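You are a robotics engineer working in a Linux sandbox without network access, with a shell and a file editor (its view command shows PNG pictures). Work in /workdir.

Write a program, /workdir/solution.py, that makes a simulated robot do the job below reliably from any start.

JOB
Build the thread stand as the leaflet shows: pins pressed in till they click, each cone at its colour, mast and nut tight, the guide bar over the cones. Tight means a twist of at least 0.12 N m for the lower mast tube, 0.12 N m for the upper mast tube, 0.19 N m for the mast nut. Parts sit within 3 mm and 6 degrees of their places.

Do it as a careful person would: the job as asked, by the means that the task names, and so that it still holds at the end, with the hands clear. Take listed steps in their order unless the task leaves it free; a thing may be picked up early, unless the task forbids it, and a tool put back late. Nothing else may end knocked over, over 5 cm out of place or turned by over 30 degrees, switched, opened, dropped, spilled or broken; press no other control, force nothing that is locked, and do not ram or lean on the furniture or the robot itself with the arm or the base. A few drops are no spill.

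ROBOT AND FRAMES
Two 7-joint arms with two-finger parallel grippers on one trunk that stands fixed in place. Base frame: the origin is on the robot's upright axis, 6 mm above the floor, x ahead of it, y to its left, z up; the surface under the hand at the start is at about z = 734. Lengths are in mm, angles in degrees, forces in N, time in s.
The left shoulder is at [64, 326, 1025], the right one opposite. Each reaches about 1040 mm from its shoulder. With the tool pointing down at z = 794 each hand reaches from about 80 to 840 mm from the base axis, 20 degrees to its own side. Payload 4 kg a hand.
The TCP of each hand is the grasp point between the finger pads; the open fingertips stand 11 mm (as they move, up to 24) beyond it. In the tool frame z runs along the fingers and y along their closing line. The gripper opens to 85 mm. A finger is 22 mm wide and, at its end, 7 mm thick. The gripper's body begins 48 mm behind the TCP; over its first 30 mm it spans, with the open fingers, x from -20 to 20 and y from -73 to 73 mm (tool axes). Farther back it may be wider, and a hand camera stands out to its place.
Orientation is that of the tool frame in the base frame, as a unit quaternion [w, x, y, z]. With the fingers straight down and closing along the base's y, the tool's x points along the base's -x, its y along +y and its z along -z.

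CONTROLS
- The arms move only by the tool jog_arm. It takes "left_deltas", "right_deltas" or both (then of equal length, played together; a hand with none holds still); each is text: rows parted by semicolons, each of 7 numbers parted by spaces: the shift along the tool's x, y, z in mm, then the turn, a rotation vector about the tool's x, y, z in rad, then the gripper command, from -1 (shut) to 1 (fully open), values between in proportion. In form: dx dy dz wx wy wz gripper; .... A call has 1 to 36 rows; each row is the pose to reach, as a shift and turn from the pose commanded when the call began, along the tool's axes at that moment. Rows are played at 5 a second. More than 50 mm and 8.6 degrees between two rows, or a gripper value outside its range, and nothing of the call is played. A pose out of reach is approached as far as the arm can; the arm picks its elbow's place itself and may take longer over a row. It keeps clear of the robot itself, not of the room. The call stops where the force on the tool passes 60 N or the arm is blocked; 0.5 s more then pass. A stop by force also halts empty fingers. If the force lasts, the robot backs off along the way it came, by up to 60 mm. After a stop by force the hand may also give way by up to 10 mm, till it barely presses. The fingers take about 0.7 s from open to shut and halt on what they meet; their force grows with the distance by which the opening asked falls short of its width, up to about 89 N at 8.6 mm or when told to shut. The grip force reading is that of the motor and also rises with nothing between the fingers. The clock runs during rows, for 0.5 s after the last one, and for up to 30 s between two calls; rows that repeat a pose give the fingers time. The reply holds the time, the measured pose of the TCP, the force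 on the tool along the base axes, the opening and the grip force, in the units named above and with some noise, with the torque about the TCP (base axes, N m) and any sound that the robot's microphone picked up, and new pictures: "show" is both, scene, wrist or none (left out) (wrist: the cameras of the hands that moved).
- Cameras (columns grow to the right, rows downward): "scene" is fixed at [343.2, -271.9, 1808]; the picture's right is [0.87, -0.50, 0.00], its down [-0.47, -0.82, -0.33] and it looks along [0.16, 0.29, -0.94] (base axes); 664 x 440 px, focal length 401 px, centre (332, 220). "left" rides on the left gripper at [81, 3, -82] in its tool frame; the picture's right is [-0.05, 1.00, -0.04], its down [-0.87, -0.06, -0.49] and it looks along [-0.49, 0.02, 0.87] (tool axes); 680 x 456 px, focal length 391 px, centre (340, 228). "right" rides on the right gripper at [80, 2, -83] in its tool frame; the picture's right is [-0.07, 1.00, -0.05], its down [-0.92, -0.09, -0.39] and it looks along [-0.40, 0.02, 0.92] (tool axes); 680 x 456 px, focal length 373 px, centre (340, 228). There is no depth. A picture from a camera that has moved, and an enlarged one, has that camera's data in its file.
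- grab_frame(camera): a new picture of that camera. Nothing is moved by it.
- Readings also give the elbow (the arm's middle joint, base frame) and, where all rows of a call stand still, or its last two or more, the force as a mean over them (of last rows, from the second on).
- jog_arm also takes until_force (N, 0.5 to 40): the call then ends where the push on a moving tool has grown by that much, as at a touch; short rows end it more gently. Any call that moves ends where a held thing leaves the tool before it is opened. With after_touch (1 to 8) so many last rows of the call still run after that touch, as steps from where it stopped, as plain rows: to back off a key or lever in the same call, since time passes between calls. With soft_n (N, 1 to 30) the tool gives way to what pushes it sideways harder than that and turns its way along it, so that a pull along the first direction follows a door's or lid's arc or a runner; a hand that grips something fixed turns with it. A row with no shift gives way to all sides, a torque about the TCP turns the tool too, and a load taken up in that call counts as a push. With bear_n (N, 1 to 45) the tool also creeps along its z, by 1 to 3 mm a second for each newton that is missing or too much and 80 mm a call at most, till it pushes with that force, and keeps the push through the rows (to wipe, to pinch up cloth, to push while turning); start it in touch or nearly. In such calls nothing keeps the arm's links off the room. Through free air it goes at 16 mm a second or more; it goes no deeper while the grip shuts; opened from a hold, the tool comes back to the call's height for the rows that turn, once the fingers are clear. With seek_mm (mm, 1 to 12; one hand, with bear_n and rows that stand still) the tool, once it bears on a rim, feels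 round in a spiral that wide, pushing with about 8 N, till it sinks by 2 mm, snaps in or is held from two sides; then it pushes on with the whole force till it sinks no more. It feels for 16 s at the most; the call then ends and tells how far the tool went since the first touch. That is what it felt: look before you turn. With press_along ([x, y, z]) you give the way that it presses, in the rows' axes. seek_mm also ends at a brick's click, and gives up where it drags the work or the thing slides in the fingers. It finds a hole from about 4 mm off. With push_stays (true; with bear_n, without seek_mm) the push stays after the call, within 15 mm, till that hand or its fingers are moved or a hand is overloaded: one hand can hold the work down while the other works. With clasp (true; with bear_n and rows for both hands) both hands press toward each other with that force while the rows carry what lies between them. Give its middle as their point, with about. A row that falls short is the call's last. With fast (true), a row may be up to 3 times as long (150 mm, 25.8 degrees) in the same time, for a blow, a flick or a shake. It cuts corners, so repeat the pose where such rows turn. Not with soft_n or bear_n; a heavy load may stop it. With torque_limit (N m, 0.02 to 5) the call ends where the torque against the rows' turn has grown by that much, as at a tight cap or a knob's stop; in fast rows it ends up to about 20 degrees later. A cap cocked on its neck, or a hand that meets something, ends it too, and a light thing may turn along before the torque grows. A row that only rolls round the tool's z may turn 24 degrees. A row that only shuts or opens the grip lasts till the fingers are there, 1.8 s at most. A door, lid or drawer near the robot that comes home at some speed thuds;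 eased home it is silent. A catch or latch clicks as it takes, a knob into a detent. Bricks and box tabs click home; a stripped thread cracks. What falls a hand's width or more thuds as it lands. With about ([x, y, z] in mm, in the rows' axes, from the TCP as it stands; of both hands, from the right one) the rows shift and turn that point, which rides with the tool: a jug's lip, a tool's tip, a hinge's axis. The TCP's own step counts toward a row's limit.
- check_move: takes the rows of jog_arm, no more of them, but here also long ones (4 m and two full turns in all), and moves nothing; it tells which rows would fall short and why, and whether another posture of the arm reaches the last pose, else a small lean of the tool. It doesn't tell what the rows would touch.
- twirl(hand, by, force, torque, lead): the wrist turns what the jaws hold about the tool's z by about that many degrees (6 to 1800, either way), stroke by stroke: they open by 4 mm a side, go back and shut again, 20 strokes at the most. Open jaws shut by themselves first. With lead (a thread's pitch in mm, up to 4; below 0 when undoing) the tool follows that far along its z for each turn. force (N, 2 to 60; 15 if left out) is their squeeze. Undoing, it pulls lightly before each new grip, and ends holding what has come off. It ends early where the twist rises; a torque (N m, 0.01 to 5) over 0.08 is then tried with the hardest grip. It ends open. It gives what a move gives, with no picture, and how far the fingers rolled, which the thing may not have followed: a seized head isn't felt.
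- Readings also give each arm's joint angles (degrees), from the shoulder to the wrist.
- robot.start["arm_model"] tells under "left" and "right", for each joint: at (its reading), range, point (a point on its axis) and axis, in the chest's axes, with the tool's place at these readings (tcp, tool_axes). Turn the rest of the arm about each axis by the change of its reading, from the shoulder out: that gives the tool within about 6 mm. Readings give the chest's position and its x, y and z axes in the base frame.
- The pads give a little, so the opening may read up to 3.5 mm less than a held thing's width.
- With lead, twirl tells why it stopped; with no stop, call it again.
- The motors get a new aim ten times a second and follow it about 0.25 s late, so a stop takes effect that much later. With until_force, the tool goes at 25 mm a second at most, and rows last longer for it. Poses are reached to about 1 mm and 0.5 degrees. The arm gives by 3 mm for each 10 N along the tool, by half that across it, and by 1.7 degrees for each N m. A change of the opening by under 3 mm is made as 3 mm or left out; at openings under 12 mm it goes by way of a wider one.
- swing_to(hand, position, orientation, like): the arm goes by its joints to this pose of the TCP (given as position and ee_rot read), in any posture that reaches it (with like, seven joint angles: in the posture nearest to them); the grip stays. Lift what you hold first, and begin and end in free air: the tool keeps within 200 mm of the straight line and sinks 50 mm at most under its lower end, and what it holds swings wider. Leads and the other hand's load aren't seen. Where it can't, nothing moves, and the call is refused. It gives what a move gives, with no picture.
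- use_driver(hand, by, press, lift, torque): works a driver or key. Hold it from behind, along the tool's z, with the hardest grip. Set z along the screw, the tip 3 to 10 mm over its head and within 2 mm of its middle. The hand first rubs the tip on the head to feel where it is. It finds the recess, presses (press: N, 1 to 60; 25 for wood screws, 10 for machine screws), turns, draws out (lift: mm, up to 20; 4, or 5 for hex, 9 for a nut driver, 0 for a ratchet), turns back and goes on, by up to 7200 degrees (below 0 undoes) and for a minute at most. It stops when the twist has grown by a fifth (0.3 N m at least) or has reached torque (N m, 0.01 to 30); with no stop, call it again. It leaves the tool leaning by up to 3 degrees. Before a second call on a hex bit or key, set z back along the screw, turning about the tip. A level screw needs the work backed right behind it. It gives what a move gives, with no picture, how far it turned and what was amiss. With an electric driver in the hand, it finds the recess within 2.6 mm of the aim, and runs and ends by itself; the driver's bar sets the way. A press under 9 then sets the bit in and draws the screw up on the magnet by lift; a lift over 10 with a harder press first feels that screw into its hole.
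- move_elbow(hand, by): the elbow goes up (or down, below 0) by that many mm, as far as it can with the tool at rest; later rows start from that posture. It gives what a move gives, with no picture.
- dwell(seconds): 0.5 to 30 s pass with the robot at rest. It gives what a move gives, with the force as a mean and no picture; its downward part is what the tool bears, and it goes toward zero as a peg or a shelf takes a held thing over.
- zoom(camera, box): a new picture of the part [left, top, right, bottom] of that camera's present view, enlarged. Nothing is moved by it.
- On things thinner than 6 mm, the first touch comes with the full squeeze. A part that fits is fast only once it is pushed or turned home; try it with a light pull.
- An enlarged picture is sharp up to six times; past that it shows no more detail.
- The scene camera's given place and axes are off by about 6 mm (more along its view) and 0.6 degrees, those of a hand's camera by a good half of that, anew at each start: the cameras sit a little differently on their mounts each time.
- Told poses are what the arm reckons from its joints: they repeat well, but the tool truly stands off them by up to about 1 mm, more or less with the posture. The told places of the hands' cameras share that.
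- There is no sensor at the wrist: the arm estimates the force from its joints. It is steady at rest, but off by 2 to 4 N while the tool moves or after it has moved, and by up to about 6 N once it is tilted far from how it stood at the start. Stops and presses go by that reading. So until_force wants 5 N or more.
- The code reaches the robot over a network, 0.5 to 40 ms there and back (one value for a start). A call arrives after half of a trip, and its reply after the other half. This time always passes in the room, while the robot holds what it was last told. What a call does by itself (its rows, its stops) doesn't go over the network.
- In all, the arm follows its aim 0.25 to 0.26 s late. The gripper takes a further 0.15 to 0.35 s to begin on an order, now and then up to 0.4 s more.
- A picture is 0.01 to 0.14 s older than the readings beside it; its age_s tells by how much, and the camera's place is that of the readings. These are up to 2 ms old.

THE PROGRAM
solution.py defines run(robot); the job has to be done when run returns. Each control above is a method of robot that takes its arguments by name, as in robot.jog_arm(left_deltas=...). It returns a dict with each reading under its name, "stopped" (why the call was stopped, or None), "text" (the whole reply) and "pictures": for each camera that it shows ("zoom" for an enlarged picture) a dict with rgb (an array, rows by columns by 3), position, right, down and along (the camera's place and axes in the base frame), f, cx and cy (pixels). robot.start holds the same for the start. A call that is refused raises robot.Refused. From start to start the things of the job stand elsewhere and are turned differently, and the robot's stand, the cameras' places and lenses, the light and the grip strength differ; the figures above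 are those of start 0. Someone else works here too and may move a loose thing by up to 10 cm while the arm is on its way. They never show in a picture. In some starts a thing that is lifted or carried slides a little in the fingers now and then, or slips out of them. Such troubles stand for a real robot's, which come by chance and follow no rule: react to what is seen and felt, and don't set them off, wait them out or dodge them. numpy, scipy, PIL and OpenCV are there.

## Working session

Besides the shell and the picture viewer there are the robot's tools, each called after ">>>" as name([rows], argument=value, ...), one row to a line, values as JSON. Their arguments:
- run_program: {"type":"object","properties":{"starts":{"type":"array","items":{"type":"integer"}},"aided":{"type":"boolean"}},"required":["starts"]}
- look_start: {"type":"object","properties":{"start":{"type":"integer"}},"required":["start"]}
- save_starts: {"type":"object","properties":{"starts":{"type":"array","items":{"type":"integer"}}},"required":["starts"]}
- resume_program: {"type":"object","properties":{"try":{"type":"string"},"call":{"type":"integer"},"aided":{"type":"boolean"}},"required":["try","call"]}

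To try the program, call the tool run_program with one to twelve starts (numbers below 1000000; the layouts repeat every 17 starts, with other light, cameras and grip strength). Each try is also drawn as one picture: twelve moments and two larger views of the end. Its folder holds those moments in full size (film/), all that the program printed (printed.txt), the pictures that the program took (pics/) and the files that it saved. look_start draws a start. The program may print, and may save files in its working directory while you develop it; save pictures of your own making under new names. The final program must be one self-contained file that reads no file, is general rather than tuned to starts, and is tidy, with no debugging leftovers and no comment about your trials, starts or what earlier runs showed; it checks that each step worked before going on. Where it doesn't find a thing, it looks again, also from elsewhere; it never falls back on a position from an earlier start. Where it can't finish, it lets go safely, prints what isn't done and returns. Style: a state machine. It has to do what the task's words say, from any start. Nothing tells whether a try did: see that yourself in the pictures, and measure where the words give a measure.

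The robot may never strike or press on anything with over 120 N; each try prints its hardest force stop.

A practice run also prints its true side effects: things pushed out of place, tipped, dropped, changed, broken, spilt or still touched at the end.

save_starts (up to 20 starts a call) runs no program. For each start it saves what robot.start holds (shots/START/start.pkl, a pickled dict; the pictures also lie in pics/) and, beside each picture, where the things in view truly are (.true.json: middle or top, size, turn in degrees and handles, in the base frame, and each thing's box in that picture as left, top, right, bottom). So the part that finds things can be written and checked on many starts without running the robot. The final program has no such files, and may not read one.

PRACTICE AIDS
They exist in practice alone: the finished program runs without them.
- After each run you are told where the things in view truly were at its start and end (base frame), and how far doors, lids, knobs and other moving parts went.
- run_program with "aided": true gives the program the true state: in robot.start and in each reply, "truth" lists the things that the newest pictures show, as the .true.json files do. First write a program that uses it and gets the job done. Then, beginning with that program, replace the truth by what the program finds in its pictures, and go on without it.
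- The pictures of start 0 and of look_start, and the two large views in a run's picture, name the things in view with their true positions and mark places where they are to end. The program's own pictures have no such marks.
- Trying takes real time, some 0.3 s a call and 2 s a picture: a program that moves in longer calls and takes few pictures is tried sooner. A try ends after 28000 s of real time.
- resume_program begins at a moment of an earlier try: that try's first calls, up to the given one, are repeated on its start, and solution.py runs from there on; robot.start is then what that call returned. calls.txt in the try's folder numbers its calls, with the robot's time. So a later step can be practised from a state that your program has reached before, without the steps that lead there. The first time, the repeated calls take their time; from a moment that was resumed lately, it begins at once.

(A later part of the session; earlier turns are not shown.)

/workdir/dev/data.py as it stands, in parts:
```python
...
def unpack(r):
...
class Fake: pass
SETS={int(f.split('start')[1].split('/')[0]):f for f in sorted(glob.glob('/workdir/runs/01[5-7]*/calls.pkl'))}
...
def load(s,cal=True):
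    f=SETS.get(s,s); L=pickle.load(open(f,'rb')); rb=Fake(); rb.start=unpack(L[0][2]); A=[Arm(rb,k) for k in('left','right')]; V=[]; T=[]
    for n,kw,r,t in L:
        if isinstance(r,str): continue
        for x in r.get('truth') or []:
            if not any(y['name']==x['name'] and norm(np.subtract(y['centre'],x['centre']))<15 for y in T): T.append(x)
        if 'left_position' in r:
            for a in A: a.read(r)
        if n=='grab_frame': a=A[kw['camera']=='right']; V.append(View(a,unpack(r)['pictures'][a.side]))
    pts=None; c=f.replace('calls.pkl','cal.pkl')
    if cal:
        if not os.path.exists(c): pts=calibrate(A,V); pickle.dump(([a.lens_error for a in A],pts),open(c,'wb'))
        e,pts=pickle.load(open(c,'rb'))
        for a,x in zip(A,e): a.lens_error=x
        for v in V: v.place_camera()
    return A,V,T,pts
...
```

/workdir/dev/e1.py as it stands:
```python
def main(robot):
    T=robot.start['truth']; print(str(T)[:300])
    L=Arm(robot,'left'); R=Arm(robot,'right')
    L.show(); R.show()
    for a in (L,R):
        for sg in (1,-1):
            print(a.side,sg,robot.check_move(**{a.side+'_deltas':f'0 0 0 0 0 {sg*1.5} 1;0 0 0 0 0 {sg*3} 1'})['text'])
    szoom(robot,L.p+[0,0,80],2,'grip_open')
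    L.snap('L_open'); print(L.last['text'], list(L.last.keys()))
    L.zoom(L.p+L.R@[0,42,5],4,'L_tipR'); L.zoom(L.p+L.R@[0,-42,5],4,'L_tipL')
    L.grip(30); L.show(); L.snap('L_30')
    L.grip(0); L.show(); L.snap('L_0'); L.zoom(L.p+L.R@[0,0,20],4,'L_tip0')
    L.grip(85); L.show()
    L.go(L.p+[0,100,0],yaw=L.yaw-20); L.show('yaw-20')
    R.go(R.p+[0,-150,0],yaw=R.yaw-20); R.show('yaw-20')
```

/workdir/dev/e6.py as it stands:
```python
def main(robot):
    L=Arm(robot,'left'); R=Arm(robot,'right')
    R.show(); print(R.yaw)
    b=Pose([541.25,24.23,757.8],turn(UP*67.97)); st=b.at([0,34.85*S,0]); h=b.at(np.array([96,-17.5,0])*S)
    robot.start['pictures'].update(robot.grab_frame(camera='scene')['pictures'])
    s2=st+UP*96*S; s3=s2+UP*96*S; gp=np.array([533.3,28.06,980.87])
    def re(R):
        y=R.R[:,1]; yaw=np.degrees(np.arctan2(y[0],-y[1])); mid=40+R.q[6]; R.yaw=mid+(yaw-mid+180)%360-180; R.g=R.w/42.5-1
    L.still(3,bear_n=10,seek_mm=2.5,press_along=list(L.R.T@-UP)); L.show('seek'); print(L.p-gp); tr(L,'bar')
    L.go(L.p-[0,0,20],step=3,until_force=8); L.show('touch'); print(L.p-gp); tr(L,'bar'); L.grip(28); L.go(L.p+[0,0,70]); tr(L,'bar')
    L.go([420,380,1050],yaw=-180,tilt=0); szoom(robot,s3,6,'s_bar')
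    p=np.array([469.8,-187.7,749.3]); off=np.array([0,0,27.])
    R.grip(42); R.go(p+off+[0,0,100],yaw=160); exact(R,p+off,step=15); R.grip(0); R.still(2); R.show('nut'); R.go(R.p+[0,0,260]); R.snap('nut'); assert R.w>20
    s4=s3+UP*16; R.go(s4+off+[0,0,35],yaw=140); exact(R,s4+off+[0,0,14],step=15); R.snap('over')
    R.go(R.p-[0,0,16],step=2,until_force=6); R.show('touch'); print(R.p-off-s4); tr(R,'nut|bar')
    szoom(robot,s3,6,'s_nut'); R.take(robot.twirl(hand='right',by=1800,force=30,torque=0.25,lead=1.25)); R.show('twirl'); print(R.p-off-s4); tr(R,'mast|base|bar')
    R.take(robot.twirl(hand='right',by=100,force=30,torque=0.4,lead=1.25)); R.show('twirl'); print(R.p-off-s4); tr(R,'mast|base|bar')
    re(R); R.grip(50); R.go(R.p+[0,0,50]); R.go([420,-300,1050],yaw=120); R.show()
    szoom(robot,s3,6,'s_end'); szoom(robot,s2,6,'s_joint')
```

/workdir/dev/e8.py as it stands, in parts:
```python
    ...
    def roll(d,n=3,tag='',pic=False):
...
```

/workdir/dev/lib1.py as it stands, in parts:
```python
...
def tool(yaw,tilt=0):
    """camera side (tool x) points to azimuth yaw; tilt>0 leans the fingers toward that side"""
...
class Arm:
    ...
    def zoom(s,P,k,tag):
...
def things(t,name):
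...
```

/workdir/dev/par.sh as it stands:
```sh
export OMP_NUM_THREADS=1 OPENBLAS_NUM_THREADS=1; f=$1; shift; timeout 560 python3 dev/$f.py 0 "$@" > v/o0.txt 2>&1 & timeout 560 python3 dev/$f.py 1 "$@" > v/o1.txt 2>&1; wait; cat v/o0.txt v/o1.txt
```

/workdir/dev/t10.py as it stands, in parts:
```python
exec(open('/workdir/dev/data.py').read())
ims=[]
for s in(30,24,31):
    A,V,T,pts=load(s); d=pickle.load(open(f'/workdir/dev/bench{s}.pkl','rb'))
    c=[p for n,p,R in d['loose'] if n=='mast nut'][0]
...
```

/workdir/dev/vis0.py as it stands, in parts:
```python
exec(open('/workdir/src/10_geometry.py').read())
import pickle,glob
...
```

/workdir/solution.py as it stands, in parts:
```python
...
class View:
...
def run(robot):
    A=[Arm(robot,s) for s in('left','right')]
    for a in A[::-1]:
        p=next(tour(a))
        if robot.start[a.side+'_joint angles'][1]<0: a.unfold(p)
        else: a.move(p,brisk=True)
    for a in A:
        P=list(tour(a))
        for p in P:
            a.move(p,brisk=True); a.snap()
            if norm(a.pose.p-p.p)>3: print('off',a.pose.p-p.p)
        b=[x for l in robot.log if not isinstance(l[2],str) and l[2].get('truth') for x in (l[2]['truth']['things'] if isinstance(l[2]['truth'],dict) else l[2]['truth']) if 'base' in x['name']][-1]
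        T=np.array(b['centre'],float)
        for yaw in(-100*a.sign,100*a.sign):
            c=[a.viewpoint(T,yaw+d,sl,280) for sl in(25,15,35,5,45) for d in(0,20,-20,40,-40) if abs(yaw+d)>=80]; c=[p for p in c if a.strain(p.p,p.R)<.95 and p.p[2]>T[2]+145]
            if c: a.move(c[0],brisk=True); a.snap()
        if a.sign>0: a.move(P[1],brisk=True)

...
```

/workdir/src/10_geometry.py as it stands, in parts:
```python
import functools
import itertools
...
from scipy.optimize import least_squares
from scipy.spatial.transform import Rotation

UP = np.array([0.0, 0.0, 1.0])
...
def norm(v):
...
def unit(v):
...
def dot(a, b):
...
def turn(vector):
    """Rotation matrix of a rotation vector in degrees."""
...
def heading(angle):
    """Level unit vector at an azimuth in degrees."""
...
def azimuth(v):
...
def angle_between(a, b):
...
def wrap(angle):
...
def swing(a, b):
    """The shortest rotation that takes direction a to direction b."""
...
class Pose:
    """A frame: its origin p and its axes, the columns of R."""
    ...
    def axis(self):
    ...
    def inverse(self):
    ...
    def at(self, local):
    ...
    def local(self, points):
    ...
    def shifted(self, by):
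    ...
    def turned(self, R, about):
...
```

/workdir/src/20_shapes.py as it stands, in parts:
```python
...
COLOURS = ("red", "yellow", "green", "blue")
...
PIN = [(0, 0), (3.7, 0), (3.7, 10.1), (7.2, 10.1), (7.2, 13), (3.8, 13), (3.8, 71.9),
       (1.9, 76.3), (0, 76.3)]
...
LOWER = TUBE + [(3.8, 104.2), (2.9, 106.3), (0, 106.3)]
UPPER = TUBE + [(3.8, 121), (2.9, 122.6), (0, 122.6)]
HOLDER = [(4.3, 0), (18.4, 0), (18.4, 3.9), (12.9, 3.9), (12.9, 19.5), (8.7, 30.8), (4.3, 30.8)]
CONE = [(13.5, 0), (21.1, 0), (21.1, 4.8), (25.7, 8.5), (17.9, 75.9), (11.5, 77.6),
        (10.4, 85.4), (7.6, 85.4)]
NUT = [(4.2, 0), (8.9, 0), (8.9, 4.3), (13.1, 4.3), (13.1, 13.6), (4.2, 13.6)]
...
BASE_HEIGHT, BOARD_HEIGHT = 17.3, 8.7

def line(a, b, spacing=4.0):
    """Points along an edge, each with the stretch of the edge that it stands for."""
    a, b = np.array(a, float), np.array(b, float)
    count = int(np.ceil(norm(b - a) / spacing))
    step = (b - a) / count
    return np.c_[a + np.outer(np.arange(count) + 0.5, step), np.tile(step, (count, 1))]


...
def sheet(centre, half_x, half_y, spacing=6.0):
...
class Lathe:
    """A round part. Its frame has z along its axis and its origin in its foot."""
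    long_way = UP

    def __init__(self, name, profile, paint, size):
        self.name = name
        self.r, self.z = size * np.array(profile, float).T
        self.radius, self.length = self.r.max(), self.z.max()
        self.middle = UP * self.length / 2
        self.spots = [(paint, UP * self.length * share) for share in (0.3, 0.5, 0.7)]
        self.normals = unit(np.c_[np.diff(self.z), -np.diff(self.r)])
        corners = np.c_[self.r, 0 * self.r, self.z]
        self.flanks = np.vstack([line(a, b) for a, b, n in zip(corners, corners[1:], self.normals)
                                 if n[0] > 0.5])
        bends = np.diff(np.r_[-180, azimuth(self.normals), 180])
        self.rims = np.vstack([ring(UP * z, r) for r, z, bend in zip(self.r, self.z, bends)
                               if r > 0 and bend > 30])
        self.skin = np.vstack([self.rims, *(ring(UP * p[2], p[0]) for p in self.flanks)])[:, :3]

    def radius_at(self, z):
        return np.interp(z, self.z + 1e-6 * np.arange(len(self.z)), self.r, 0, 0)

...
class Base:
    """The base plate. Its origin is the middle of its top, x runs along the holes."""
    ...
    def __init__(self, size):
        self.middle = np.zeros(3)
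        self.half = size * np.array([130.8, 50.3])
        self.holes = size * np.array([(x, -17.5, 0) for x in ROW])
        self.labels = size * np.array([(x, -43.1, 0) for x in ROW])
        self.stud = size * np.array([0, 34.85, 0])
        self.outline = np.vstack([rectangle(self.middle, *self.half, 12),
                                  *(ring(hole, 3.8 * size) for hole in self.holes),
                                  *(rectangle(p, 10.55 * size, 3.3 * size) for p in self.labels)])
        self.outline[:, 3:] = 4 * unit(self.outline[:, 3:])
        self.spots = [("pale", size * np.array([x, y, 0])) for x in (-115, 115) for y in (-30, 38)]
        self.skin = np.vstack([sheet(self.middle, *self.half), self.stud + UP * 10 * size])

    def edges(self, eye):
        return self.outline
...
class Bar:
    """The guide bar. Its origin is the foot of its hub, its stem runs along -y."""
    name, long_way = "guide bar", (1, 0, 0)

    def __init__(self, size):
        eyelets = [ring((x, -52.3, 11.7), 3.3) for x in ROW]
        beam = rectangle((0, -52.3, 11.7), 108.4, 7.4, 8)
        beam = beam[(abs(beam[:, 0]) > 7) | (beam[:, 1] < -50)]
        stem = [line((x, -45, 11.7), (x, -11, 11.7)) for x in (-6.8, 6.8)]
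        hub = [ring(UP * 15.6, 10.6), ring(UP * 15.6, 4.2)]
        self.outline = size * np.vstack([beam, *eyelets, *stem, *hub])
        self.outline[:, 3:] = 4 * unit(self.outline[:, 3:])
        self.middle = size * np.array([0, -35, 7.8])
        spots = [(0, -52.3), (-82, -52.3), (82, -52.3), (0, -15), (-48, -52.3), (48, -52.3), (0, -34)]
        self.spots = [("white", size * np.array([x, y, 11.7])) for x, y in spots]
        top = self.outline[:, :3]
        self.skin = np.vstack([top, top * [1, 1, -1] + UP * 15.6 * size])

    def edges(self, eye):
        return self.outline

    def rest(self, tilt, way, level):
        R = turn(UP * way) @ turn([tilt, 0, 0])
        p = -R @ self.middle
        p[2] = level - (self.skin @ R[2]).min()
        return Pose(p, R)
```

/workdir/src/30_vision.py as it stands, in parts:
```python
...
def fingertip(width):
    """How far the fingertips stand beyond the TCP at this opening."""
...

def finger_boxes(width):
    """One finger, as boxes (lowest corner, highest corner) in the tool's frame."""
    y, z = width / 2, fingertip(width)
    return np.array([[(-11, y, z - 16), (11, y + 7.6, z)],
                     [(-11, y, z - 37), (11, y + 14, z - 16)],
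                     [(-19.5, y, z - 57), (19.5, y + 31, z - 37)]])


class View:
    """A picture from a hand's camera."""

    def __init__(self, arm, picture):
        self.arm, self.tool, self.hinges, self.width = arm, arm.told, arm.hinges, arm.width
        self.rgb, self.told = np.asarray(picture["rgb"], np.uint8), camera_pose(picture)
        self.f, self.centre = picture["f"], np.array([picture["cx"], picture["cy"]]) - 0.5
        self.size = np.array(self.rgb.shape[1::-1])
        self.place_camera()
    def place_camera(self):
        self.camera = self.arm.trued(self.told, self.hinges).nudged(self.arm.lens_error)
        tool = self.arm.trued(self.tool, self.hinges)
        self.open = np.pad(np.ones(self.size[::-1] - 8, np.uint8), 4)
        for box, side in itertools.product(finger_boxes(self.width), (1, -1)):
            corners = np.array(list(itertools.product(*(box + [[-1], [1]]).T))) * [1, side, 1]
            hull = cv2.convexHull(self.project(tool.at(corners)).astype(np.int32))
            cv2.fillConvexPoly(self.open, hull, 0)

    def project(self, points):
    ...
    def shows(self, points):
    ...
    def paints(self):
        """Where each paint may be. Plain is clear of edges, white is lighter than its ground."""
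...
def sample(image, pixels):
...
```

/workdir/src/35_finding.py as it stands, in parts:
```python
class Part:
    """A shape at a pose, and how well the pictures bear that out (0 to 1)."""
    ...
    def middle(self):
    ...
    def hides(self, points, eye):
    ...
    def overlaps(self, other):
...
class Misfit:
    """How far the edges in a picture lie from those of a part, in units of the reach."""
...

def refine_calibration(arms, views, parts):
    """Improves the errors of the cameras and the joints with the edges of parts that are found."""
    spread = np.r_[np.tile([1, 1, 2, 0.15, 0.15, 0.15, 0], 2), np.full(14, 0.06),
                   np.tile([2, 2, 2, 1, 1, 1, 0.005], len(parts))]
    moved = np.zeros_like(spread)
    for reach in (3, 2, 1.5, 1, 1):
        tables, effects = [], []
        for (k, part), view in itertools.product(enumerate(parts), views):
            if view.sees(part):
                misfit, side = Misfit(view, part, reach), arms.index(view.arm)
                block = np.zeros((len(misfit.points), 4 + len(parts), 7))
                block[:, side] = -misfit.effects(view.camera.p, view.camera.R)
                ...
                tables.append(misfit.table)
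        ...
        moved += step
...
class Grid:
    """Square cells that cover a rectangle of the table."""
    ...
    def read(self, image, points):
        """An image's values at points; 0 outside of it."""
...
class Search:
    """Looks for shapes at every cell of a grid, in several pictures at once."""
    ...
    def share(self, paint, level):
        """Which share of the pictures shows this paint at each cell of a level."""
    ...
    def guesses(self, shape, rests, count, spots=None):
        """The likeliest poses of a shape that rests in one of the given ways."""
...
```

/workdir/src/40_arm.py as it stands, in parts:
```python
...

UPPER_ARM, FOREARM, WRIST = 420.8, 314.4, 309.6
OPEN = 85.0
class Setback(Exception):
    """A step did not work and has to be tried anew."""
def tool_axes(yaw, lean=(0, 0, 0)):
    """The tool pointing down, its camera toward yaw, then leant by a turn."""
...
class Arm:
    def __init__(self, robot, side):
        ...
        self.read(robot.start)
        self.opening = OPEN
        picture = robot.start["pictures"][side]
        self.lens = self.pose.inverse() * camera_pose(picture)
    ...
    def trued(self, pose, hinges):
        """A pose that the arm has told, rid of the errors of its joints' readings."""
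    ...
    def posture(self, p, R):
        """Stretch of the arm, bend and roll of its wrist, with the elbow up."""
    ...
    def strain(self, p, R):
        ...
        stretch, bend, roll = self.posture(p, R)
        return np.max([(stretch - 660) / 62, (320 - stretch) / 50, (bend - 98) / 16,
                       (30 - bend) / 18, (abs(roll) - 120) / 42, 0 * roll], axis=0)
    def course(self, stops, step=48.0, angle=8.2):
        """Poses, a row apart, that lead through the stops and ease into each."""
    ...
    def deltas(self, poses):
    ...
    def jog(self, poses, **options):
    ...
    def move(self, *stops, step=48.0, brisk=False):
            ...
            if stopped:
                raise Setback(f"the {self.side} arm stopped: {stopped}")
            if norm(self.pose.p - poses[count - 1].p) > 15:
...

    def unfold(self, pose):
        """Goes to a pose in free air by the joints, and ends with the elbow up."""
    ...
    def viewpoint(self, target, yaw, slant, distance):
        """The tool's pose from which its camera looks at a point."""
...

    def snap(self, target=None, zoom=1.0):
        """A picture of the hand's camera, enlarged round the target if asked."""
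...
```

```bash
cd /workdir && python3 - <<'E'
p='src/20_shapes.py'; s=open(p).read()
s=s.replace('''def line(a, b''','''# A place to take a part by: an upright stretch of it, its width, and the ways the hand may face.
Grip = collections.namedtuple("Grip", "low high width yaws")


def line(a, b''',1).replace("8.7\n\n\n# A place","8.7\n\n# A place")
s=s.replace('''    def __init__(self, name, profile, paint, size):
        self.name = name''','''    def __init__(self, name, profile, paint, size, *grips):
        self.name = name''')
s=s.replace('''    long_way = UP
''','''    long_way, turns = UP, range(0, 360, 10)
''')
s=s.replace('''for p in self.flanks)])[:, :3]
''','''for p in self.flanks)])[:, :3]
        self.grips = [Grip(UP * low, UP * high, 2 * self.radius_at(low + 3), self.turns)
                      for low, high in size * np.array(grips)]
''')
s=s.replace('''self.stud + UP * 10 * size])
''','''self.stud + UP * 10 * size])
        self.grips = [Grip(self.stud + UP * 2, self.stud + UP * 9, 7.6 * size, Lathe.turns)]
''')
s=s.replace('''    name, long_way = "guide bar", (1, 0, 0)''','''    name, long_way, turns = "guide bar", (1, 0, 0), [0]''')
s=s.replace('''UP * 15.6 * size])
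''','''UP * 15.6 * size])
        places = [(0, -28.5, (90, 270))] + [(x, -52.3, (0, 180)) for x in (-30, 30)]
        self.grips = [Grip(size * np.array([x, y, 2]), size * np.array([x, y, 10]), 14 * size, yaws)
                      for x, y, yaws in places]
''')
open(p,'w').write(s)
p='src/10_geometry.py'; s=open(p).read()
s=s.replace("import functools","import collections\nimport functools")
open(p,'w').write(s)

p='src/30_vision.py'; s=open(p).read()
a=s.index('def finger_boxes'); b=s.index('class View')
s=s[:a]+'''def hand_boxes(width):
    """The hand as boxes (lowest and highest corner) in the tool's frame, the fingers first."""
    y, z = width / 2, fingertip(width)
    finger = np.array([[(-11, y, z - 16), (11, y + 7.6, z)],
                       [(-11, y, z - 37), (11, y + 14, z - 16)],
                       [(-19.5, y, z - 57), (19.5, y + 33, z - 37)],
                       [(-19.5, 8 + y / 5, -48), (19.5, 56 + y / 2.5, z - 57)]])
    fingers = np.stack([finger, np.sort(finger * [1, -1, 1], 1)], 1).reshape(-1, 2, 3)
    palm, body = [(-20, -73, -78), (20, 73, -48)], [(-42, -48, -140), (42, 48, -76)]
    camera, wrist = [(40, -32, -135), (120, 32, -64)], [(-65, -50, -360), (50, 50, -95)]
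    return np.vstack([fingers, [palm, body, camera, wrist]])


def corners(boxes):
    return boxes[..., list(itertools.product((0, 1), repeat=3)), range(3)]


'''+s[b:]
s=s.replace('''        for box, side in itertools.product(finger_boxes(self.width), (1, -1)):
            corners = np.array(list(itertools.product(*(box + [[-1], [1]]).T))) * [1, side, 1]
            hull = cv2.convexHull(self.project(tool.at(corners)).astype(np.int32))
            cv2.fillConvexPoly(self.open, hull, 0)
''','''        self.blank(self.arm.trued(self.tool, self.hinges), hand_boxes(self.width)[:6])

    def blank(self, tool, boxes):
        """Leaves out what a hand hides."""
        for outline in self.project(tool.at(corners(boxes + [[-1], [1]]))):
            cv2.fillConvexPoly(self.open, cv2.convexHull(outline.astype(np.int32)), 0)
''').replace("        tool = self.arm.trued(self.tool, self.hinges)\n","")
open(p,'w').write(s)
E
cat > src/50_bench.py <<'E'

# ------------------------------------------------------------------- bench

WORK_AREA = Grid((250, -850), (930, 750))
SURE, LIKELY = 0.42, 0.24


class Step:
    """A part to mount, and its seat in the base's frame.

    On its way down, the part meets what it goes onto at the height mouth over the seat, and
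    rests at the height play till it is pressed home or turned home with the given twist."""

    def __init__(self, number, shape, seat, mouth, play=0.0, twist=None):
        self.number, self.shape, self.seat = number, shape, Pose(seat)
        self.mouth, self.play, self.twist = mouth, play, twist
        self.done = False


class Kit:
    """The parts of the stand, and the leaflet's steps."""

    def __init__(self, size, colours):
        self.size, self.base, self.bar = size, Base(size), Bar(size)
        self.cones = [Lathe(f"{colour} cone", CONE, colour, size, (50, 70), (58, 73), (32, 55))
                      for colour in colours]
        self.upper = Lathe("upper mast tube", UPPER, "brass", size, (68, 94))
        self.lower = Lathe("lower mast tube", LOWER, "steel", size, (68, 94))
        self.holder = Lathe("cone holder", HOLDER, "black", size, (6.5, 17))
        self.pin = Lathe("pin", PIN, "steel", size, (44, 70))
        self.nut = Lathe("mast nut", NUT, "black", size, (3, 11.5))
        self.shapes = [*self.cones, self.upper, self.lower, self.holder, self.bar, self.pin, self.nut]
        holes, stud, up = self.base.holes, self.base.stud, UP * size
        self.steps = [
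            *(Step(2, self.pin, hole - 10.1 * up, 10.1 * size, 7) for hole in holes),
            Step(3, self.lower, stud, 10.2 * size, 3.5, twist=0.22),
            *(Step(4, self.holder, hole + 3 * up, 63.2 * size) for hole in holes),
            *(Step(5, cone, hole + 6.9 * up, 59.3 * size) for cone, hole in zip(self.cones, holes)),
            Step(6, self.upper, stud + 96.5 * up, 10.2 * size, 3.5, twist=0.22),
            Step(7, self.bar, stud + 193.5 * up, 25.6 * size),
            Step(8, self.nut, stud + 209.5 * up, 9.6 * size, 7, twist=0.32)]


class Bench:
    """What is known of the table and of the things on it."""

    def __init__(self):
        self.table, self.kit, self.base = 740.0, None, None
        self.loose, self.mistaken = [], []
        self.leaflet = self.clutter = np.zeros((0, 3))
        self.bare = np.zeros(WORK_AREA.shape, bool)

    def mounted(self, base=None):
        return [Part(step.shape, (base or self.base.pose) * step.seat)
                for step in self.kit.steps if step.done]

    def parts(self, without=None):
        return [part for part in self.loose + self.mounted() if part is not without]

    def missing(self, shape):
        wanted = sum(step.shape is shape for step in self.kit.steps)
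        return wanted - sum(part.shape is shape for part in self.parts())

    def obstacles(self, without=None):
        parts = [self.base, *self.parts(without)] if self.base else []
        return np.vstack([self.leaflet, *(part.skin for part in parts)])

    def map_table(self, views):
        """Notes where the table is bare, and where the boards have pegs, racks or rims."""
        search = Search(views, WORK_AREA)
        cells = WORK_AREA.points(np.argwhere(np.ones(WORK_AREA.shape))).reshape(*WORK_AREA.shape, 3)
        under_base = (abs(self.base.pose.local(cells)[..., :2]) < self.base.shape.half + 12).all(2)
        plain = (search.share("plain", self.table + 3) > 0.5) | under_base
        patches, _ = ndimage.label(ndimage.binary_opening(plain, iterations=4))
        self.bare = patches == np.median(patches[under_base])
        rough = cells[(search.share("plain", self.table + 15) < 0.5) & ~self.bare]
        known = cKDTree(np.vstack([part.skin[:, :2] for part in [self.base, *self.parts()]]))
        self.clutter = rough[known.query(rough[:, :2])[0] > 5] + UP * (self.table + 21)

    def vacant(self, places):
        known = np.array([part.middle for part in self.parts()]).reshape(-1, 3)
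        return (norm((places[:, None] - known)[..., :2]) > 10).all(1)

    def rests(self, shape, manner):
        """The poses in which a shape may stand, lean or lie."""
        levels = table, board, higher = self.table + np.array([0, 1.1, 2.2]) * BOARD_HEIGHT
        if shape is self.kit.bar:
            level = {"stands": board + 1, "leans": table, "lies": higher}[manner]
            return [shape.rest(2, way, level) for way in range(0, 360, 3)]
        squat = shape.length < 2 * shape.radius
        if manner == "stands":
            return [shape.rest(0, 0, level) for level in levels]
        if manner == "leans":
            stances = [(20, table)] if shape.radius > 12 else []
        else:
            stances = [(shape.lying_tilt, level) for level in levels]
            stances += [(shape.lying_tilt + propped, table) for propped in (-16, 12)]
        ways = range(0, 360, 20 if squat else 8 if shape in self.kit.cones else 5)
        return ([shape.rest(tilt, way, level) for tilt, level in stances for way in ways]
                + [shape.rest(180, 0, level) for level in levels if squat])

    def find_parts(self, views, grid):
        """Looks for the parts that are missing, first for those that stand."""
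        kit, search, candidates = self.kit, Search(views, grid, self.vacant), []
        for manner, shape in itertools.product(("stands", "leans", "lies"), kit.shapes):
            if not self.missing(shape):
                continue
            cap = [("pale", UP * 81 * kit.size)] * (manner == "lies" and shape in kit.cones)
            slack = 2 if manner == "stands" else 6
            for pose in search.guesses(shape, self.rests(shape, manner),
                                       self.missing(shape) + 4, shape.spots + cap):
                candidates.append(fit(Part(shape, pose), views, (slack, 3, 2, 1.5, 1, 1),
                                      [slack] * 3, [slack] * 3, screens=self.parts()))
            faint = shape in (kit.pin, kit.lower) and grid is WORK_AREA
            self.accept([part for part in candidates if part.shape is shape], LIKELY if faint else SURE)
        self.accept(candidates, LIKELY)

    def accept(self, candidates, score):
        for part in sorted(candidates, key=lambda part: -part.score):
            taken = self.parts() + [other for other in self.mistaken if other.shape is part.shape]
            if self.missing(part.shape) and part.score > score and not any(map(part.overlaps, taken)):
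                self.loose.append(part)

    def find_base(self, views):
        """Looks for the base plate. The first time, it tells the kit's size and order of colours."""
        search, shape = Search(views, WORK_AREA), self.kit.base if self.kit else Base(1)
        levels = self.table + (np.zeros(1) if self.kit else np.arange(-24, 25, 8))
        rests = [shape.rest(0, way, level) for level in levels for way in range(0, 360, 2)]
        for label, colour in itertools.product(shape.labels[[0, 3]], ("red", "blue", "green")):
            for pose in search.guesses(shape, rests, 2, [(colour, label)] + shape.spots):
                base = fit(Part(shape, pose), views, (8, 5, 3, 2, 1, 1), (6, 6, 6), (0, 0, 2),
                           0 if self.kit else 0.03, screens=self.mounted(pose) if self.kit else ())
                if base.score > 0.5:
                    self.kit = self.kit or Kit(base.size, read_labels(views, base))
                    self.base = Part(self.kit.base, base.pose)
                    self.table = base.pose.p[2] - BASE_HEIGHT * self.kit.size
                    return
        raise Setback("the base is not found")


def read_labels(views, base):
    """The colours of the base's labels, in the order of its holes."""
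    labels = base.pose.at(base.shape.labels * base.size)
    votes = {colour: sum(sample(view.paints[colour], view.project(labels)[None])[0] for view in views)
             for colour in COLOURS}
    return max(itertools.permutations(COLOURS),
               key=lambda order: sum(int(votes[colour][k]) for k, colour in enumerate(order)))


def find_leaflet(points, table):
    """Points all over the leaflet, a card folded like a tent, from the features printed on it."""
    points = points[(abs(points - [800, 0, table + 190]) < [500, 800, 160]).all(1)]
    if len(points) < 30:
        raise Setback("the leaflet is not found")
    a, b, c = points[np.random.default_rng(0).integers(len(points), size=(3, 200))]
    normals = np.cross(b - a, c - a)
    near = abs(dot(points - a[:, None], unit(normals)[:, None])) < 4
    points = points[near[np.argmax(near.sum(1) * (norm(normals) > 1))]]
    normal = np.linalg.svd(points - points.mean(0), full_matrices=False)[2][2]
    along = unit(np.cross(UP, normal))
    face = Pose(points.mean(0), np.c_[along, np.cross(normal, along), normal])
    low, high = np.sort(face.local(points), 0)[[2, -3]]
    front = face.at(sheet((low + high) / 2, *((high - low)[:2] / 2 + 40), 12))
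    ridge, back = front[np.argmax(front[:, 2])], np.cross(UP, along)
    return np.vstack([front, front - 2 * np.outer((front - ridge) @ back, back)])
E
sed -i 's/^from scipy.spatial.transform import Rotation/from scipy.spatial import cKDTree\nfrom scipy.spatial.transform import Rotation/' src/10_geometry.py
cat > src/60_planning.py <<'E'

# ---------------------------------------------------------------- planning

CRUISE, HOVER, LEEWAY = 150.0, 18.0, 11.0

# A way to take a part: the tool's pose, and the part's width between the fingers.
Grasp = collections.namedtuple("Grasp", "cost arm part pose width")


def gaps(points, boxes):
    """How near the points come to each of the boxes, up to 40 mm."""
    points = points[((points > boxes.min((0, 1)) - 40) & (points < boxes.max((0, 1)) + 40)).all(1)]
    outside = np.maximum(boxes[:, :1] - points, points - boxes[:, 1:]).clip(0)
    return np.sqrt(dot(outside, outside).min(1, initial=1600))


def cheapest(options):
    return min(options, key=lambda option: option[0], default=None)


class Planner:
    """Chooses poses and ways for the hands that are within reach and clear of things."""

    def __init__(self, bench, arms):
        self.bench, self.arms, self.failed = bench, arms, []

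    def raised(self, pose, load=None, height=CRUISE):
        """The pose, lifted till the hand and its load are that high over the table."""
        points = np.vstack([*corners(hand_boxes(40)), *([load.skin] if load else [])])
        return pose.shifted(UP * max(0, self.bench.table + height - pose.at(points)[:, 2].min()))

    def cost(self, arm, pose, width, load, obstacles):
        """How awkward it is to take up or put down a load at this pose; inf if it can't be."""
        high = max(self.raised(pose, load).p[2] - pose.p[2], 30)
        strain = arm.strain(pose.p + np.outer([0, high], UP), pose.R).max()
        boxes = hand_boxes(width + LEEWAY)
        if strain > 1 or pose.at(corners(boxes[8:]))[..., 2].min() < self.bench.table + 30:
            return np.inf
        room = gaps(pose.local(obstacles), boxes)
        if room.min() < 1.5:
            return np.inf
        failures = sum(int(abs(pose.R[:, 1] @ bad.R[:, 1]) > 0.85) + int(pose.R[:, 0] @ bad.R[:, 0] > 0.85)
                       for bad in self.failed if norm(bad.p - pose.p) < 25)
        return 2 * strain**2 + np.sum((1 - room / 10).clip(0) ** 3) * 2 + 1.5 * failures

    def grasps(self, arm, part, tilts=None):
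        """The ways for an arm to take a part, with the tool tilted against the part's axis."""
        if tilts is None:
            tilts = range(-45, 46, 9) if part.pose.tilt < 45 else range(-180, 180, 10)
        obstacles, clutter = (points[norm(points - part.middle) < far] for points, far in
                              ((self.bench.obstacles(part), 330), (self.bench.clutter, 90)))
        skin = part.skin
        for rank, grip in enumerate(part.shape.grips):
            boxes, tip = hand_boxes(grip.width + LEEWAY), fingertip(grip.width)
            stretch = part.pose.at(np.linspace(grip.low, grip.high, 20))
            for tilt, yaw in itertools.product(tilts, grip.yaws):
                R = tool_axes(yaw, heading(yaw + 90.0) * tilt)
                pad = grip.low + UP * (11 * abs(R[2, 0]) + 10 * max(0, -R[2, 2]))
                pose = part.pose * Pose(pad - R[:, 2] * (tip - 10), R)
                lean = 180 - pose.tilt
                if lean > 52 or abs(pose.R[2, 1]) > 0.3:
                    continue
                lack = skin[:, 2].min() + 1.5 - pose.at(corners(boxes[:2]))[..., 2].min()
                pose = pose.shifted(pose.axis * max(0, lack) / pose.axis[2])
                x, _, z = pose.local(stretch).T
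                bite = np.minimum(tip - z, 11 - abs(x)).max()
                if bite < 2 or gaps(pose.local(skin), boxes).min() < 1:
                    continue
                cost = self.cost(arm, pose, grip.width, Part(part.shape, pose.inverse() * part.pose), obstacles)
                if cost < np.inf:
                    x, y, z = pose.local(clutter).T
                    snags = np.sum((abs(x) < 13) & (abs(abs(y) - boxes[0, 0, 1] - 3) < 8) & (z < tip))
                    cost += ((lean / 35) ** 2 + 4 * abs(pose.R[2, 1]) + 1 / bite + 0.1 * rank
                             + 1.5 * snags / (snags + 10) + self.detour(arm, arm.pose, pose))
                    yield Grasp(cost, arm, part, pose, grip.width)

    @staticmethod
    def detour(arm, start, end):
        return abs(arm.posture(end.p, end.R)[2] - arm.posture(start.p, start.R)[2]) / 1500

    def placing(self, arm, load, width, goal, obstacles, start):
        """The best pose of the tool to hold its load at the goal, with its cost, or None."""
        options = []
        for yaw in load.shape.turns:
            pose = goal * Pose(R=turn(UP * yaw)) * load.pose.inverse()
            cost = self.cost(arm, pose, width, load, obstacles)
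            if cost < np.inf and pose.at(corners(hand_boxes(width)))[..., 2].min() > self.bench.table:
                options.append((cost + ((180 - pose.tilt) / 45) ** 2 + self.detour(arm, start, pose), pose))
        return cheapest(options)

    def transfer(self, grasps, goal):
        """The grasp that is best for bringing a part to the goal, or None."""
        best, placings = None, {}
        for grasp in sorted(grasps, key=lambda grasp: grasp.cost):
            if best and grasp.cost > best.cost:
                break
            load = Part(grasp.part.shape, grasp.pose.inverse() * grasp.part.pose)
            hold = (grasp.arm, *np.r_[load.pose.p, load.middle, 20 * load.pose.axis].round())
            if hold not in placings:
                placings[hold] = self.placing(grasp.arm, load, grasp.width, goal,
                                              self.bench.obstacles(grasp.part), grasp.pose)
            if placings[hold] and (not best or grasp.cost + placings[hold][0] < best.cost):
                best = grasp._replace(cost=grasp.cost + placings[hold][0])
        return best

    def all_grasps(self, parts, tilts=None):
        return [grasp for arm in self.arms for part in parts for grasp in self.grasps(arm, part, tilts)]

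    def stages(self, part, lying=False):
        """The part put down at bare spots of the table, the handiest first."""
        shape, table = part.shape, self.bench.table
        if isinstance(shape, Bar):
            rests = [shape.rest(3.7, way, table) for way in range(0, 360, 30)]
        elif lying:
            rests = [shape.rest(shape.lying_tilt, way, table) for way in range(0, 360, 60)]
        else:
            rests = [shape.rest(0, 0, table)]
        room = ndimage.distance_transform_edt(self.bench.bare) * WORK_AREA.step
        others = cKDTree(self.bench.obstacles(part)[:, :2])
        places = WORK_AREA.points(np.argwhere(room[::8, ::8] > 15) * 8)
        ways = norm((places - part.middle)[:, :2]) + 1.5 * norm((places - [520, 0, 0]) * [1, 0.7, 0])
        used = {rest: [] for rest in rests}
        for place, rest in itertools.product(places[np.argsort(ways)], rests):
            stage = Part(shape, rest.shifted(place))
            if (all(norm(place - other) > 90 for other in used[rest])
                    and WORK_AREA.read(room, stage.skin).min() > 8
                    and others.query(stage.skin[::5, :2])[0].min() > 20):
                used[rest].append(place)
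                yield stage

    def way_round(self, part, seat):
        """A grasp and a place to put a part down, from where it can be taken better."""
        grasps = self.all_grasps([part])
        for lying in (False, True):
            for stage in itertools.islice(self.stages(part, lying), 60):
                grasp = self.transfer(grasps, stage.pose)
                upright = stage.shape.rest(0, 0, self.bench.table).shifted(stage.middle * [1, 1, 0])
                if grasp and self.transfer(self.all_grasps([stage]), upright if lying else seat):
                    return grasp, stage.pose
        raise Setback(f"the {part.shape.name} can't be taken to its place")
E
cat > dev/p1.py <<'E'
exec(open('/workdir/dev/data.py').read())
def bench(s):
    L=pickle.load(open(SETS[s],'rb')); rb=Fake(); rb.start=unpack(L[0][2]); A=[Arm(rb,k) for k in('left','right')]
    d=pickle.load(open(f'/workdir/dev/bench{s}.pkl','rb')); B=Bench(); B.kit=K=Kit(d['base'][2],COLOURS); B.base=Part(K.base,Pose(*d['base'][:2])); B.table=B.base.pose.p[2]-17.3*K.size
    B.loose=[Part([x for x in K.shapes if x.name==n][0],Pose(p,R)) for n,p,R in d['loose']]; B.bare=d['bare']; B.leaflet=d['leaflet']
    for q in B.loose:
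        if q.pose.tilt<3 and q.shape is not K.bar: q.pose=Pose(q.middle-q.shape.middle)
    return A,B,Planner(B,A)
if __name__=='__main__' and 'p1' in sys.argv[0]:
  sel=[int(a) for a in sys.argv[2:]] or [s for s in sorted(SETS) if s not in(2,18)]
  for s in sel[int(sys.argv[1])::2]:
    A,B,P=bench(s); o=f'{s}:'; t=time.time()
    if s in(27,28): B.base.pose=B.base.pose.shifted([-50,20,0])
    while any(not x.done for x in B.kit.steps):
        st=min((x for x in B.kit.steps if not x.done),key=lambda x:(x.number,-norm((B.base.pose*x.seat).p-A[x.number==5].shoulder)))
        goal=B.base.pose*st.seat; parts=[q for q in B.loose if q.shape is st.shape]
        g=P.transfer(P.all_grasps(parts),goal); direct=bool(g)
        if not g:
            try: g,goal=P.way_round(parts[0],goal)
            except Setback: o+=f' {st.shape.name} FAIL'; st.done=True; B.loose.remove(parts[0]); continue
        ld=Part(st.shape,g.pose.inverse()*g.part.pose); ob=B.obstacles(g.part); c,pl=P.placing(g.arm,ld,g.width,goal,ob,g.pose)
        bx=hand_boxes(g.width+LEEWAY)
        o+=f' {st.shape.name.replace("cone h","h").replace("mast n","n")[:2]}{g.arm.side[0].upper()}{g.cost:.1f}'+(f'({180-g.pose.tilt:.0f},{180-pl.tilt:.0f};{gaps(g.pose.local(ob),bx).min():.0f},{gaps(pl.local(ob),bx).min():.0f})' if g.cost>1 else '')+('' if direct else f'>STAGE{goal.p.round()}@{goal.tilt:.0f}')
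        if direct: st.done=True; B.loose.remove(g.part)
        else: g.part.pose=goal
    print(o,'%.0fs'%(time.time()-t),flush=True)
E
sh dev/par.sh p1
```

```text
17: piL0.5 piL0.3 piL0.3 piL0.3 loR0.3 hoL0.4 hoL1.2(0,0;40,10) hoR0.6 hoL0.3 blR1.2(27,27;40,22) grR0.6 yeR0.3 reR0.1 upR0.3 guL0.6 nuL0.4 15s
20: piL0.8 piL0.6 piL0.3 piL0.3 loL0.8 hoL0.7 hoL1.6(9,9;35,2) hoL0.5 hoL0.3 blL2.6(36,36;35,23) grR3.0(36,36;27,7) yeL1.2(27,27;40,9) reR1.9(36,36;40,10) upL1.6(27,27;40,40) guL0.8 nuL0.5 15s
22: piL0.2 piL0.1 piL0.1 piL0.1 loR0.1 hoR0.2 hoL0.3 hoL0.3 hoL0.3 blR0.1 grR0.8>STAGE[581. -98. 758.]@97 grL3.4(37,60;16,12) yeR0.2 reR0.1 upR0.1 guL0.3 nuR0.4 20s
24: piL0.3 piL0.1 piL0.1 piL0.1 loR1.1(27,27;13,37) hoL0.3 hoL0.2 hoL0.3 hoL0.1 reL1.2(27,27;40,22) yeR1.3(27,27;8,9) grR0.6 blR0.3 upR1.1(18,18;40,40) guL1.3(2,0;40,15) nuL0.7 14s
26: piL0.4 piL0.2 piL0.1 piL0.1 loR0.3 hoL0.3 hoL0.5 hoL0.4 hoL0.3 blR0.6 grR0.6 yeL0.6 reR0.6 upR0.3 guL0.4 nuL0.2 14s
28: piL1.0 piL0.5 piL0.2 piL0.1 loR1.1(27,27;40,31) hoL0.9 hoL1.2(9,9;40,3) hoL0.1 hoL1.2(9,36;40,10) blR1.2(27,27;21,22) grR0.9 yeR1.1(18,18;37,11) reR0.3 upR1.1(27,27;40,40) guL1.2(13,18;40,14) nuL1.1(18,18;40,9) 13s
30: piL0.4 piL0.3 piL0.1 piL0.1 loR0.3 hoL0.3 hoL0.5 hoL0.3 hoL0.3 blR4.6(24,70;40,5) grR0.5 yeR0.2 reR0.6 upR0.6 guL0.8 nuL0.4 13s
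32: piL0.3 piL0.3 piL0.2 piL0.2 loR0.2 hoL0.3 hoL0.3 hoL0.3 hoL0.4 blR0.9 grR0.5 yeR0.2 reR0.1 upR0.2 guL0.3 nuL0.3 15s
19: piR0.7 piR1.2(27,27;11,25) piL1.2(27,27;13,27) piL1.1(27,27;40,23) loR0.2 hoR0.3 hoR0.6 hoR1.5(18,18;35,8) hoL1.2(27,27;40,9) blR0.3 grR5.5(27,70;40,11) yeR0.1 reR0.1 upR0.1 guL2.3(19,22;40,40)>STAGE[502. -18. 740.]@4 guR0.2 nuR0.2 14s
21: piR0.6 piL0.3 piL0.1 piL0.1 loR0.1 hoR0.1 hoL0.4 hoL0.3 hoL0.3 reR0.1 yeR0.3 grR0.1 blR0.1 upR0.1 guL0.6 nuR0.2 14s
23: piL0.3 piL0.3 piL0.2 piL0.2 loR0.2 hoL0.3 hoR0.3 hoL0.3 hoL0.2 blR0.3 grR0.2 yeR0.1 reR0.1 upR0.1 guL0.5 nuR0.2 16s
25: piL0.3 piL0.1 piL0.1 piL0.1 loR0.1 hoL0.3 hoL0.2 hoL0.3 hoL0.3 blR0.3 grR0.3 yeR0.1 reR0.1 upR0.1 guL0.3 nuR0.2 14s
27: piL0.6 piL0.6 piL0.4 piL0.3 loR0.6 hoL0.7 hoL2.1(9,9;40,2) hoL0.8 hoL0.3 blR1.2(27,27;34,22) grR0.9 yeR0.8 reR0.3 upR0.6 guL0.7 nuR0.7 14s
29: piL0.2 piL0.1 piL0.1 piL0.1 loR0.6 hoL0.3 hoL0.2 hoL0.3 hoL0.3 reL1.3(27,27;35,22) yeL0.3 grR0.7 blR3.3(25,70;40,22) upL0.3 guL0.4 nuL0.2 13s
31: piL1.2(27,27;9,34) piL0.6 piL0.3 piL0.2 loR0.5 hoL1.5(18,18;32,11) hoL2.1(9,9;40,2) hoL0.3 hoL0.6 blR0.9 grR0.6 yeR0.2 reR0.1 upR0.5 guL1.2(22,27;40,11) nuR0.7 14s
35: piR0.7 piL0.7 piL0.3 piL0.2 loR0.1 hoR0.4 hoR1.3(18,18;22,7) hoL0.3 hoL0.1 reR0.3 yeR0.2 grR0.1 blR0.1 upR0.1 guL1.1(18,18;40,28) nuR0.3 14s
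```

```bash
cd /workdir && python3 - <<'E'
p='src/40_arm.py'; s=open(p).read()
s=s.replace("        self.opening = OPEN\n","        self.opening, self.load, self.watched = OPEN, None, None\n")
a=s.index('    def unfold')
s=s[:a]+'''    def can_follow(self, poses):
        some = poses[::-(len(poses) // 36 + 1)][::-1]
        return "every row is in reach" in self.robot.check_move(**self.deltas(some))["text"]

    def lower(self, pose):
        """Goes down toward a pose till it touches something. Returns the reply."""
        reply = self.jog(self.course([self.pose, pose], 3.5)[:36], until_force=8)
        if reply["stopped"] and "force" not in reply["stopped"]:
            raise Setback(f"the {self.side} arm {reply['stopped']}")
        return reply

    def bear(self, force, rows, **options):
        """Presses straight down."""
        return self.jog([self.pose] * rows, bear_n=force, press_along=(-self.pose.R[2]).tolist(), **options)

    def grip(self, opening):
        self.opening = min(opening, OPEN)
        self.jog([self.pose])

'''+s[a:]
a=s.index('    def snap')
s=s[:a]+'''    def snap(self, target=None, extent=None):
        """A picture of the hand's camera; with a target, enlarged to that many mm round it."""
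        if target is not None:
            ray = (self.pose * self.lens).local(target)
            half = self.middle * max(extent * self.focal / ray[2] / self.middle[1], 1 / 6)
            if half[0] < 0.85 * self.middle[0]:
                spot = np.clip(self.middle + self.focal * ray[:2] / ray[2], half, 2 * self.middle - half)
                box = np.r_[spot - half, spot + half].astype(int).tolist()
                return View(self, self.robot.zoom(camera=self.side, box=box)["pictures"]["zoom"])
        return View(self, self.robot.grab_frame(camera=self.side)["pictures"][self.side])
'''
s=s.replace('arm stopped: {stopped}','arm {stopped}')
open(p,'w').write(s)

p='src/50_bench.py'; s=open(p).read()
s=s.replace('''    def __init__(self, number, shape, seat, mouth, play=0.0, twist=None):
        self.number, self.shape, self.seat = number, shape, Pose(seat)
        self.mouth, self.play, self.twist = mouth, play, twist
        self.done = False''','''    def __init__(self, number, shape, seat, onto=None, play=0.0, twist=None):
        self.number, self.shape, self.seat = number, shape, Pose(seat)
        self.onto, self.play, self.twist = onto, play, twist
        self.mouth = onto.seat.p[2] + onto.shape.length - seat[2] if onto else 10.1
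        self.done, self.tries = False, 0''')
a=s.index('        self.steps = ['); b=s.index('class Bench')
s=s[:a]+'''        pins = [Step(2, self.pin, hole - 10.1 * up, play=7) for hole in holes]
        lower = Step(3, self.lower, stud, play=3.5, twist=0.22)
        holders = [Step(4, self.holder, pin.seat.p + 13.1 * up, pin) for pin in pins]
        cones = [Step(5, cone, pin.seat.p + 17 * up, pin) for cone, pin in zip(self.cones, pins)]
        upper = Step(6, self.upper, stud + 96.5 * up, lower, play=3.5, twist=0.22)
        bar = Step(7, self.bar, stud + 193.5 * up, upper)
        nut = Step(8, self.nut, stud + 209.5 * up, upper, play=7, twist=0.32)
        self.steps = [*pins, lower, *holders, *cones, upper, bar, nut]


'''+s[b:]
s=s.replace('''    def parts(self''','''    def seat(self, step):
        return self.base.pose * step.seat

    def on_seat(self, part, step):
        """Whether a part has gone onto its place, even if it is not yet home."""
        error = self.seat(step).inverse() * part.pose
        return norm(error.p[:2]) < 3 and -3 < error.p[2] < step.play + 3 and error.tilt < 7

    def parts(self''',1)
s=s.replace('''    def find_parts(self, views, grid):
        """Looks for the parts that are missing, first for those that stand."""
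        kit, search, candidates = self.kit, Search(views, grid, self.vacant), []
''','''    def check_parts(self, views, places):
        """Forgets those of the loose parts that the pictures don't show where they were."""
        for part in places:
            seen = fit(part, views, (3, 2, 1, 1), (1, 1, 1), (1, 1, 1), screens=self.parts(part))
            self.loose.remove(part)
            self.accept([seen], 0.7 * part.score)

    def find_parts(self, views, grid):
        """Looks for the parts that are missing: on their seats, standing, leaning or lying."""
        kit, search, candidates = self.kit, Search(views, grid, self.vacant), []
        for step in kit.steps:
            if step.tries and not step.done:
                part = Part(step.shape, self.seat(step).shifted(UP * step.play / 2))
                candidates.append(fit(part, views, (4, 3, 2, 1, 1), (1, 1, 3), (2, 2, 4)))
        self.accept(candidates, SURE)
''').replace("views, places):\n        \"\"\"Forgets","views, parts):\n        \"\"\"Forgets").replace("for part in places:","for part in parts:")
s=s.replace('''                self.loose.append(part)
''','''                if part.pose.tilt < 3 and part.shape is not self.kit.bar:
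                    part.pose = Pose(part.middle - part.shape.middle)
                self.loose.append(part)
''')
open(p,'w').write(s)

p='src/60_planning.py'; s=open(p).read()
s=s.replace('''    def cost(self''','''    @staticmethod
    def above(pose, load):
        """The pose, lifted till the open fingers are well over the part that they were round."""
        tips = pose.at(corners(hand_boxes(40)[:2]))[..., 2].min()
        return pose.shifted(UP * (pose.at(load.skin)[:, 2].max() + 28 - tips))

    def cost(self''',1)
s=s.replace('''        high = max(self.raised(pose, load).p[2] - pose.p[2], 30)
        strain = arm.strain(pose.p + np.outer([0, high], UP), pose.R).max()
''','''        if arm.strain(pose.p, pose.R) > 1:
            return np.inf
        stops = [pose, self.above(pose, load), self.raised(pose, load)]
        strain = arm.strain(np.array([stop.p for stop in stops]), pose.R).max()
''').replace("np.sum((1 - room / 10).clip(0) ** 3) * 2","4 * np.sum((1 - room / 10).clip(0) ** 3)")
s=s.replace('''        skin = part.skin
''','''        skin = part.skin
        hindrance = (0.3 * (arm.watched is not None)
                     + np.clip(arm.sign * (self.bench.base.middle - part.middle)[1] / 300, 0, 2))
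''').replace("+ self.detour(arm, arm.pose, pose))","+ self.detour(arm, arm.pose, pose) + hindrance)")
s+='''
    def clear(self, arm, pose, obstacles, margin):
        """Whether the hand and its load keep that far from everything."""
        room = gaps(pose.local(obstacles), hand_boxes(max(arm.opening, arm.width))).min()
        if arm.load:
            skin = arm.load.shape.skin
            box = np.array([[skin.min(0), skin.max(0)]])
            room = min(room, gaps((pose * arm.load.pose).local(obstacles), box)[0])
        return room > margin

    def routes(self, arm, goal):
        """Stops that lead up, across and down to the goal; the lowest way first."""
        def climb(pose, height):
            top = self.raised(pose, arm.load, height)
            span = top.p - WRIST * top.axis - arm.shoulder
            excess = span[2] - np.sqrt(max(STRETCH**2 - span[:2] @ span[:2], 0))
            if excess <= 0 or top.p[2] < pose.p[2] + 1:
                return [top]
            inward = norm(span[:2]) - np.sqrt(STRETCH**2 - span[2] ** 2)
            return [top.shifted(-UP * min(excess, top.p[2] - pose.p[2])),
                    top.shifted(-inward * heading(azimuth(span)))]

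        obstacles = self.bench.obstacles()
        for height in np.arange(CRUISE, 360, 40):
            up, down = climb(arm.pose, height), climb(goal, height)[::-1]
            across = [up[-1], *arm.course([up[-1], down[0]], 25, 12)]
            if all(self.clear(arm, pose, obstacles, 15) for pose in across):
                yield [*up, *down, goal]

    def viewpoints(self, arm, target, yaw, slant, distance):
        """Poses near the wanted one from which the camera looks at the target."""
        obstacles = self.bench.obstacles()
        for farther, aside, flatter in itertools.product(
                (0, 70, 140, 220, 320), (0, -15, 15, -30, 30, -50, 50), (0, -7, 7, -15)):
            pose = arm.viewpoint(target, yaw + aside * arm.sign, slant + flatter, distance + farther)
            if (arm.strain(pose.p, pose.R) < 0.9 and self.raised(pose, arm.load).p[2] == pose.p[2]
                    and self.clear(arm, pose, obstacles, 30)):
                yield pose

    def apart(self, arm, pose, other, way):
        """Whether an arm at a pose leaves room for the other one on its way."""
        def bones(arm, pose):
            hand = pose.at([(0, 0, 0), (80, 0, -90), (0, 0, -100), (0, 0, -200), (0, 0, -WRIST)])
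            return np.vstack([hand, np.linspace(hand[-1], arm.shoulder + UP * 450, 8)[1:4]])

        passed = np.vstack([bones(other, stop) for stop in way])
        return norm(bones(arm, pose)[:, None] - passed).min() > 215

    def within_reach(self, base):
        """Whether a hand gets upright over the mast's top, with the base at this pose."""
        wrist = (base * self.bench.kit.steps[-1].seat).p + UP * (75 + WRIST)
        return min(norm(wrist - arm.shoulder) for arm in self.arms) - STRETCH

    def drag(self):
        """The shortest pull on the base's stud that brings it within reach over bare table."""
        base, options = self.bench.base, []
        for way in heading(np.arange(90.0, 271.0, 10.0)):
            pose = base.pose
            for length in range(5, 200, 5):
                stud = pose.at(base.shape.stud)
                lever = stud - pose.p
                trail = np.degrees(np.cross(lever, 5 * way)[2] / (85**2 + lever @ lever))
                pose = pose.turned(turn(UP * trail), stud).shifted(5 * way)
                if not WORK_AREA.read(self.bench.bare, pose.at(base.shape.skin)).all():
                    break
                options.append((length + 5 * max(0, self.within_reach(pose) + 12), length * way))
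        return cheapest(options)
'''
s=s.replace('within_reach(self, base):\n        """Whether a hand gets upright over the mast\'s top, with the base at this pose."""','shortfall(self, base):\n        """By how much the arms fail to get a hand upright over the mast, with the base here."""').replace("self.within_reach","self.shortfall")
open(p,'w').write(s)
p='src/40_arm.py'; s=open(p).read()
s=s.replace("UPPER_ARM, FOREARM, WRIST = 420.8, 314.4, 309.6","UPPER_ARM, FOREARM, WRIST, STRETCH = 420.8, 314.4, 309.6, 722.0").replace("(stretch - 660) / 62","(stretch - 660) / (STRETCH - 660)")
open(p,'w').write(s)
E
cat > src/70_builder.py <<'E'

# ----------------------------------------------------------- state machine

MOST_TRIES, MOST_SETBACKS, MOST_SURVEYS = 10, 45, 6


class Builder:
    """Builds the stand. Each state is a method that returns the next state."""

    def __init__(self, robot):
        self.robot = robot
        self.arms = [Arm(robot, side) for side in ("left", "right")]
        self.bench = Bench()
        self.planner = Planner(self.bench, self.arms)
        self.arm = self.arms[0]
        self.step = self.grasp = self.stage = self.place = self.placed = self.spot = None
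        self.fast = False
        self.setbacks = self.surveys = self.fumbles = self.drags = 0

    def run(self):
        state = self.begin
        while state:
            try:
                LOG('>', state.__name__)
                state = state()
            except (Setback, self.robot.Refused) as setback:
                print(f"Setback: {setback}")
                self.setbacks += 1
                state = self.recover if self.setbacks < MOST_SETBACKS else self.finish

    # Moving and looking

    def other(self, arm):
        return self.arms[arm is self.arms[0]]

    def post_watcher(self, watcher, way=()):
        """Puts an arm where it looks at the stand and is out of the other arm's way."""
        worker = self.other(watcher)
        way = [worker.pose, *way]
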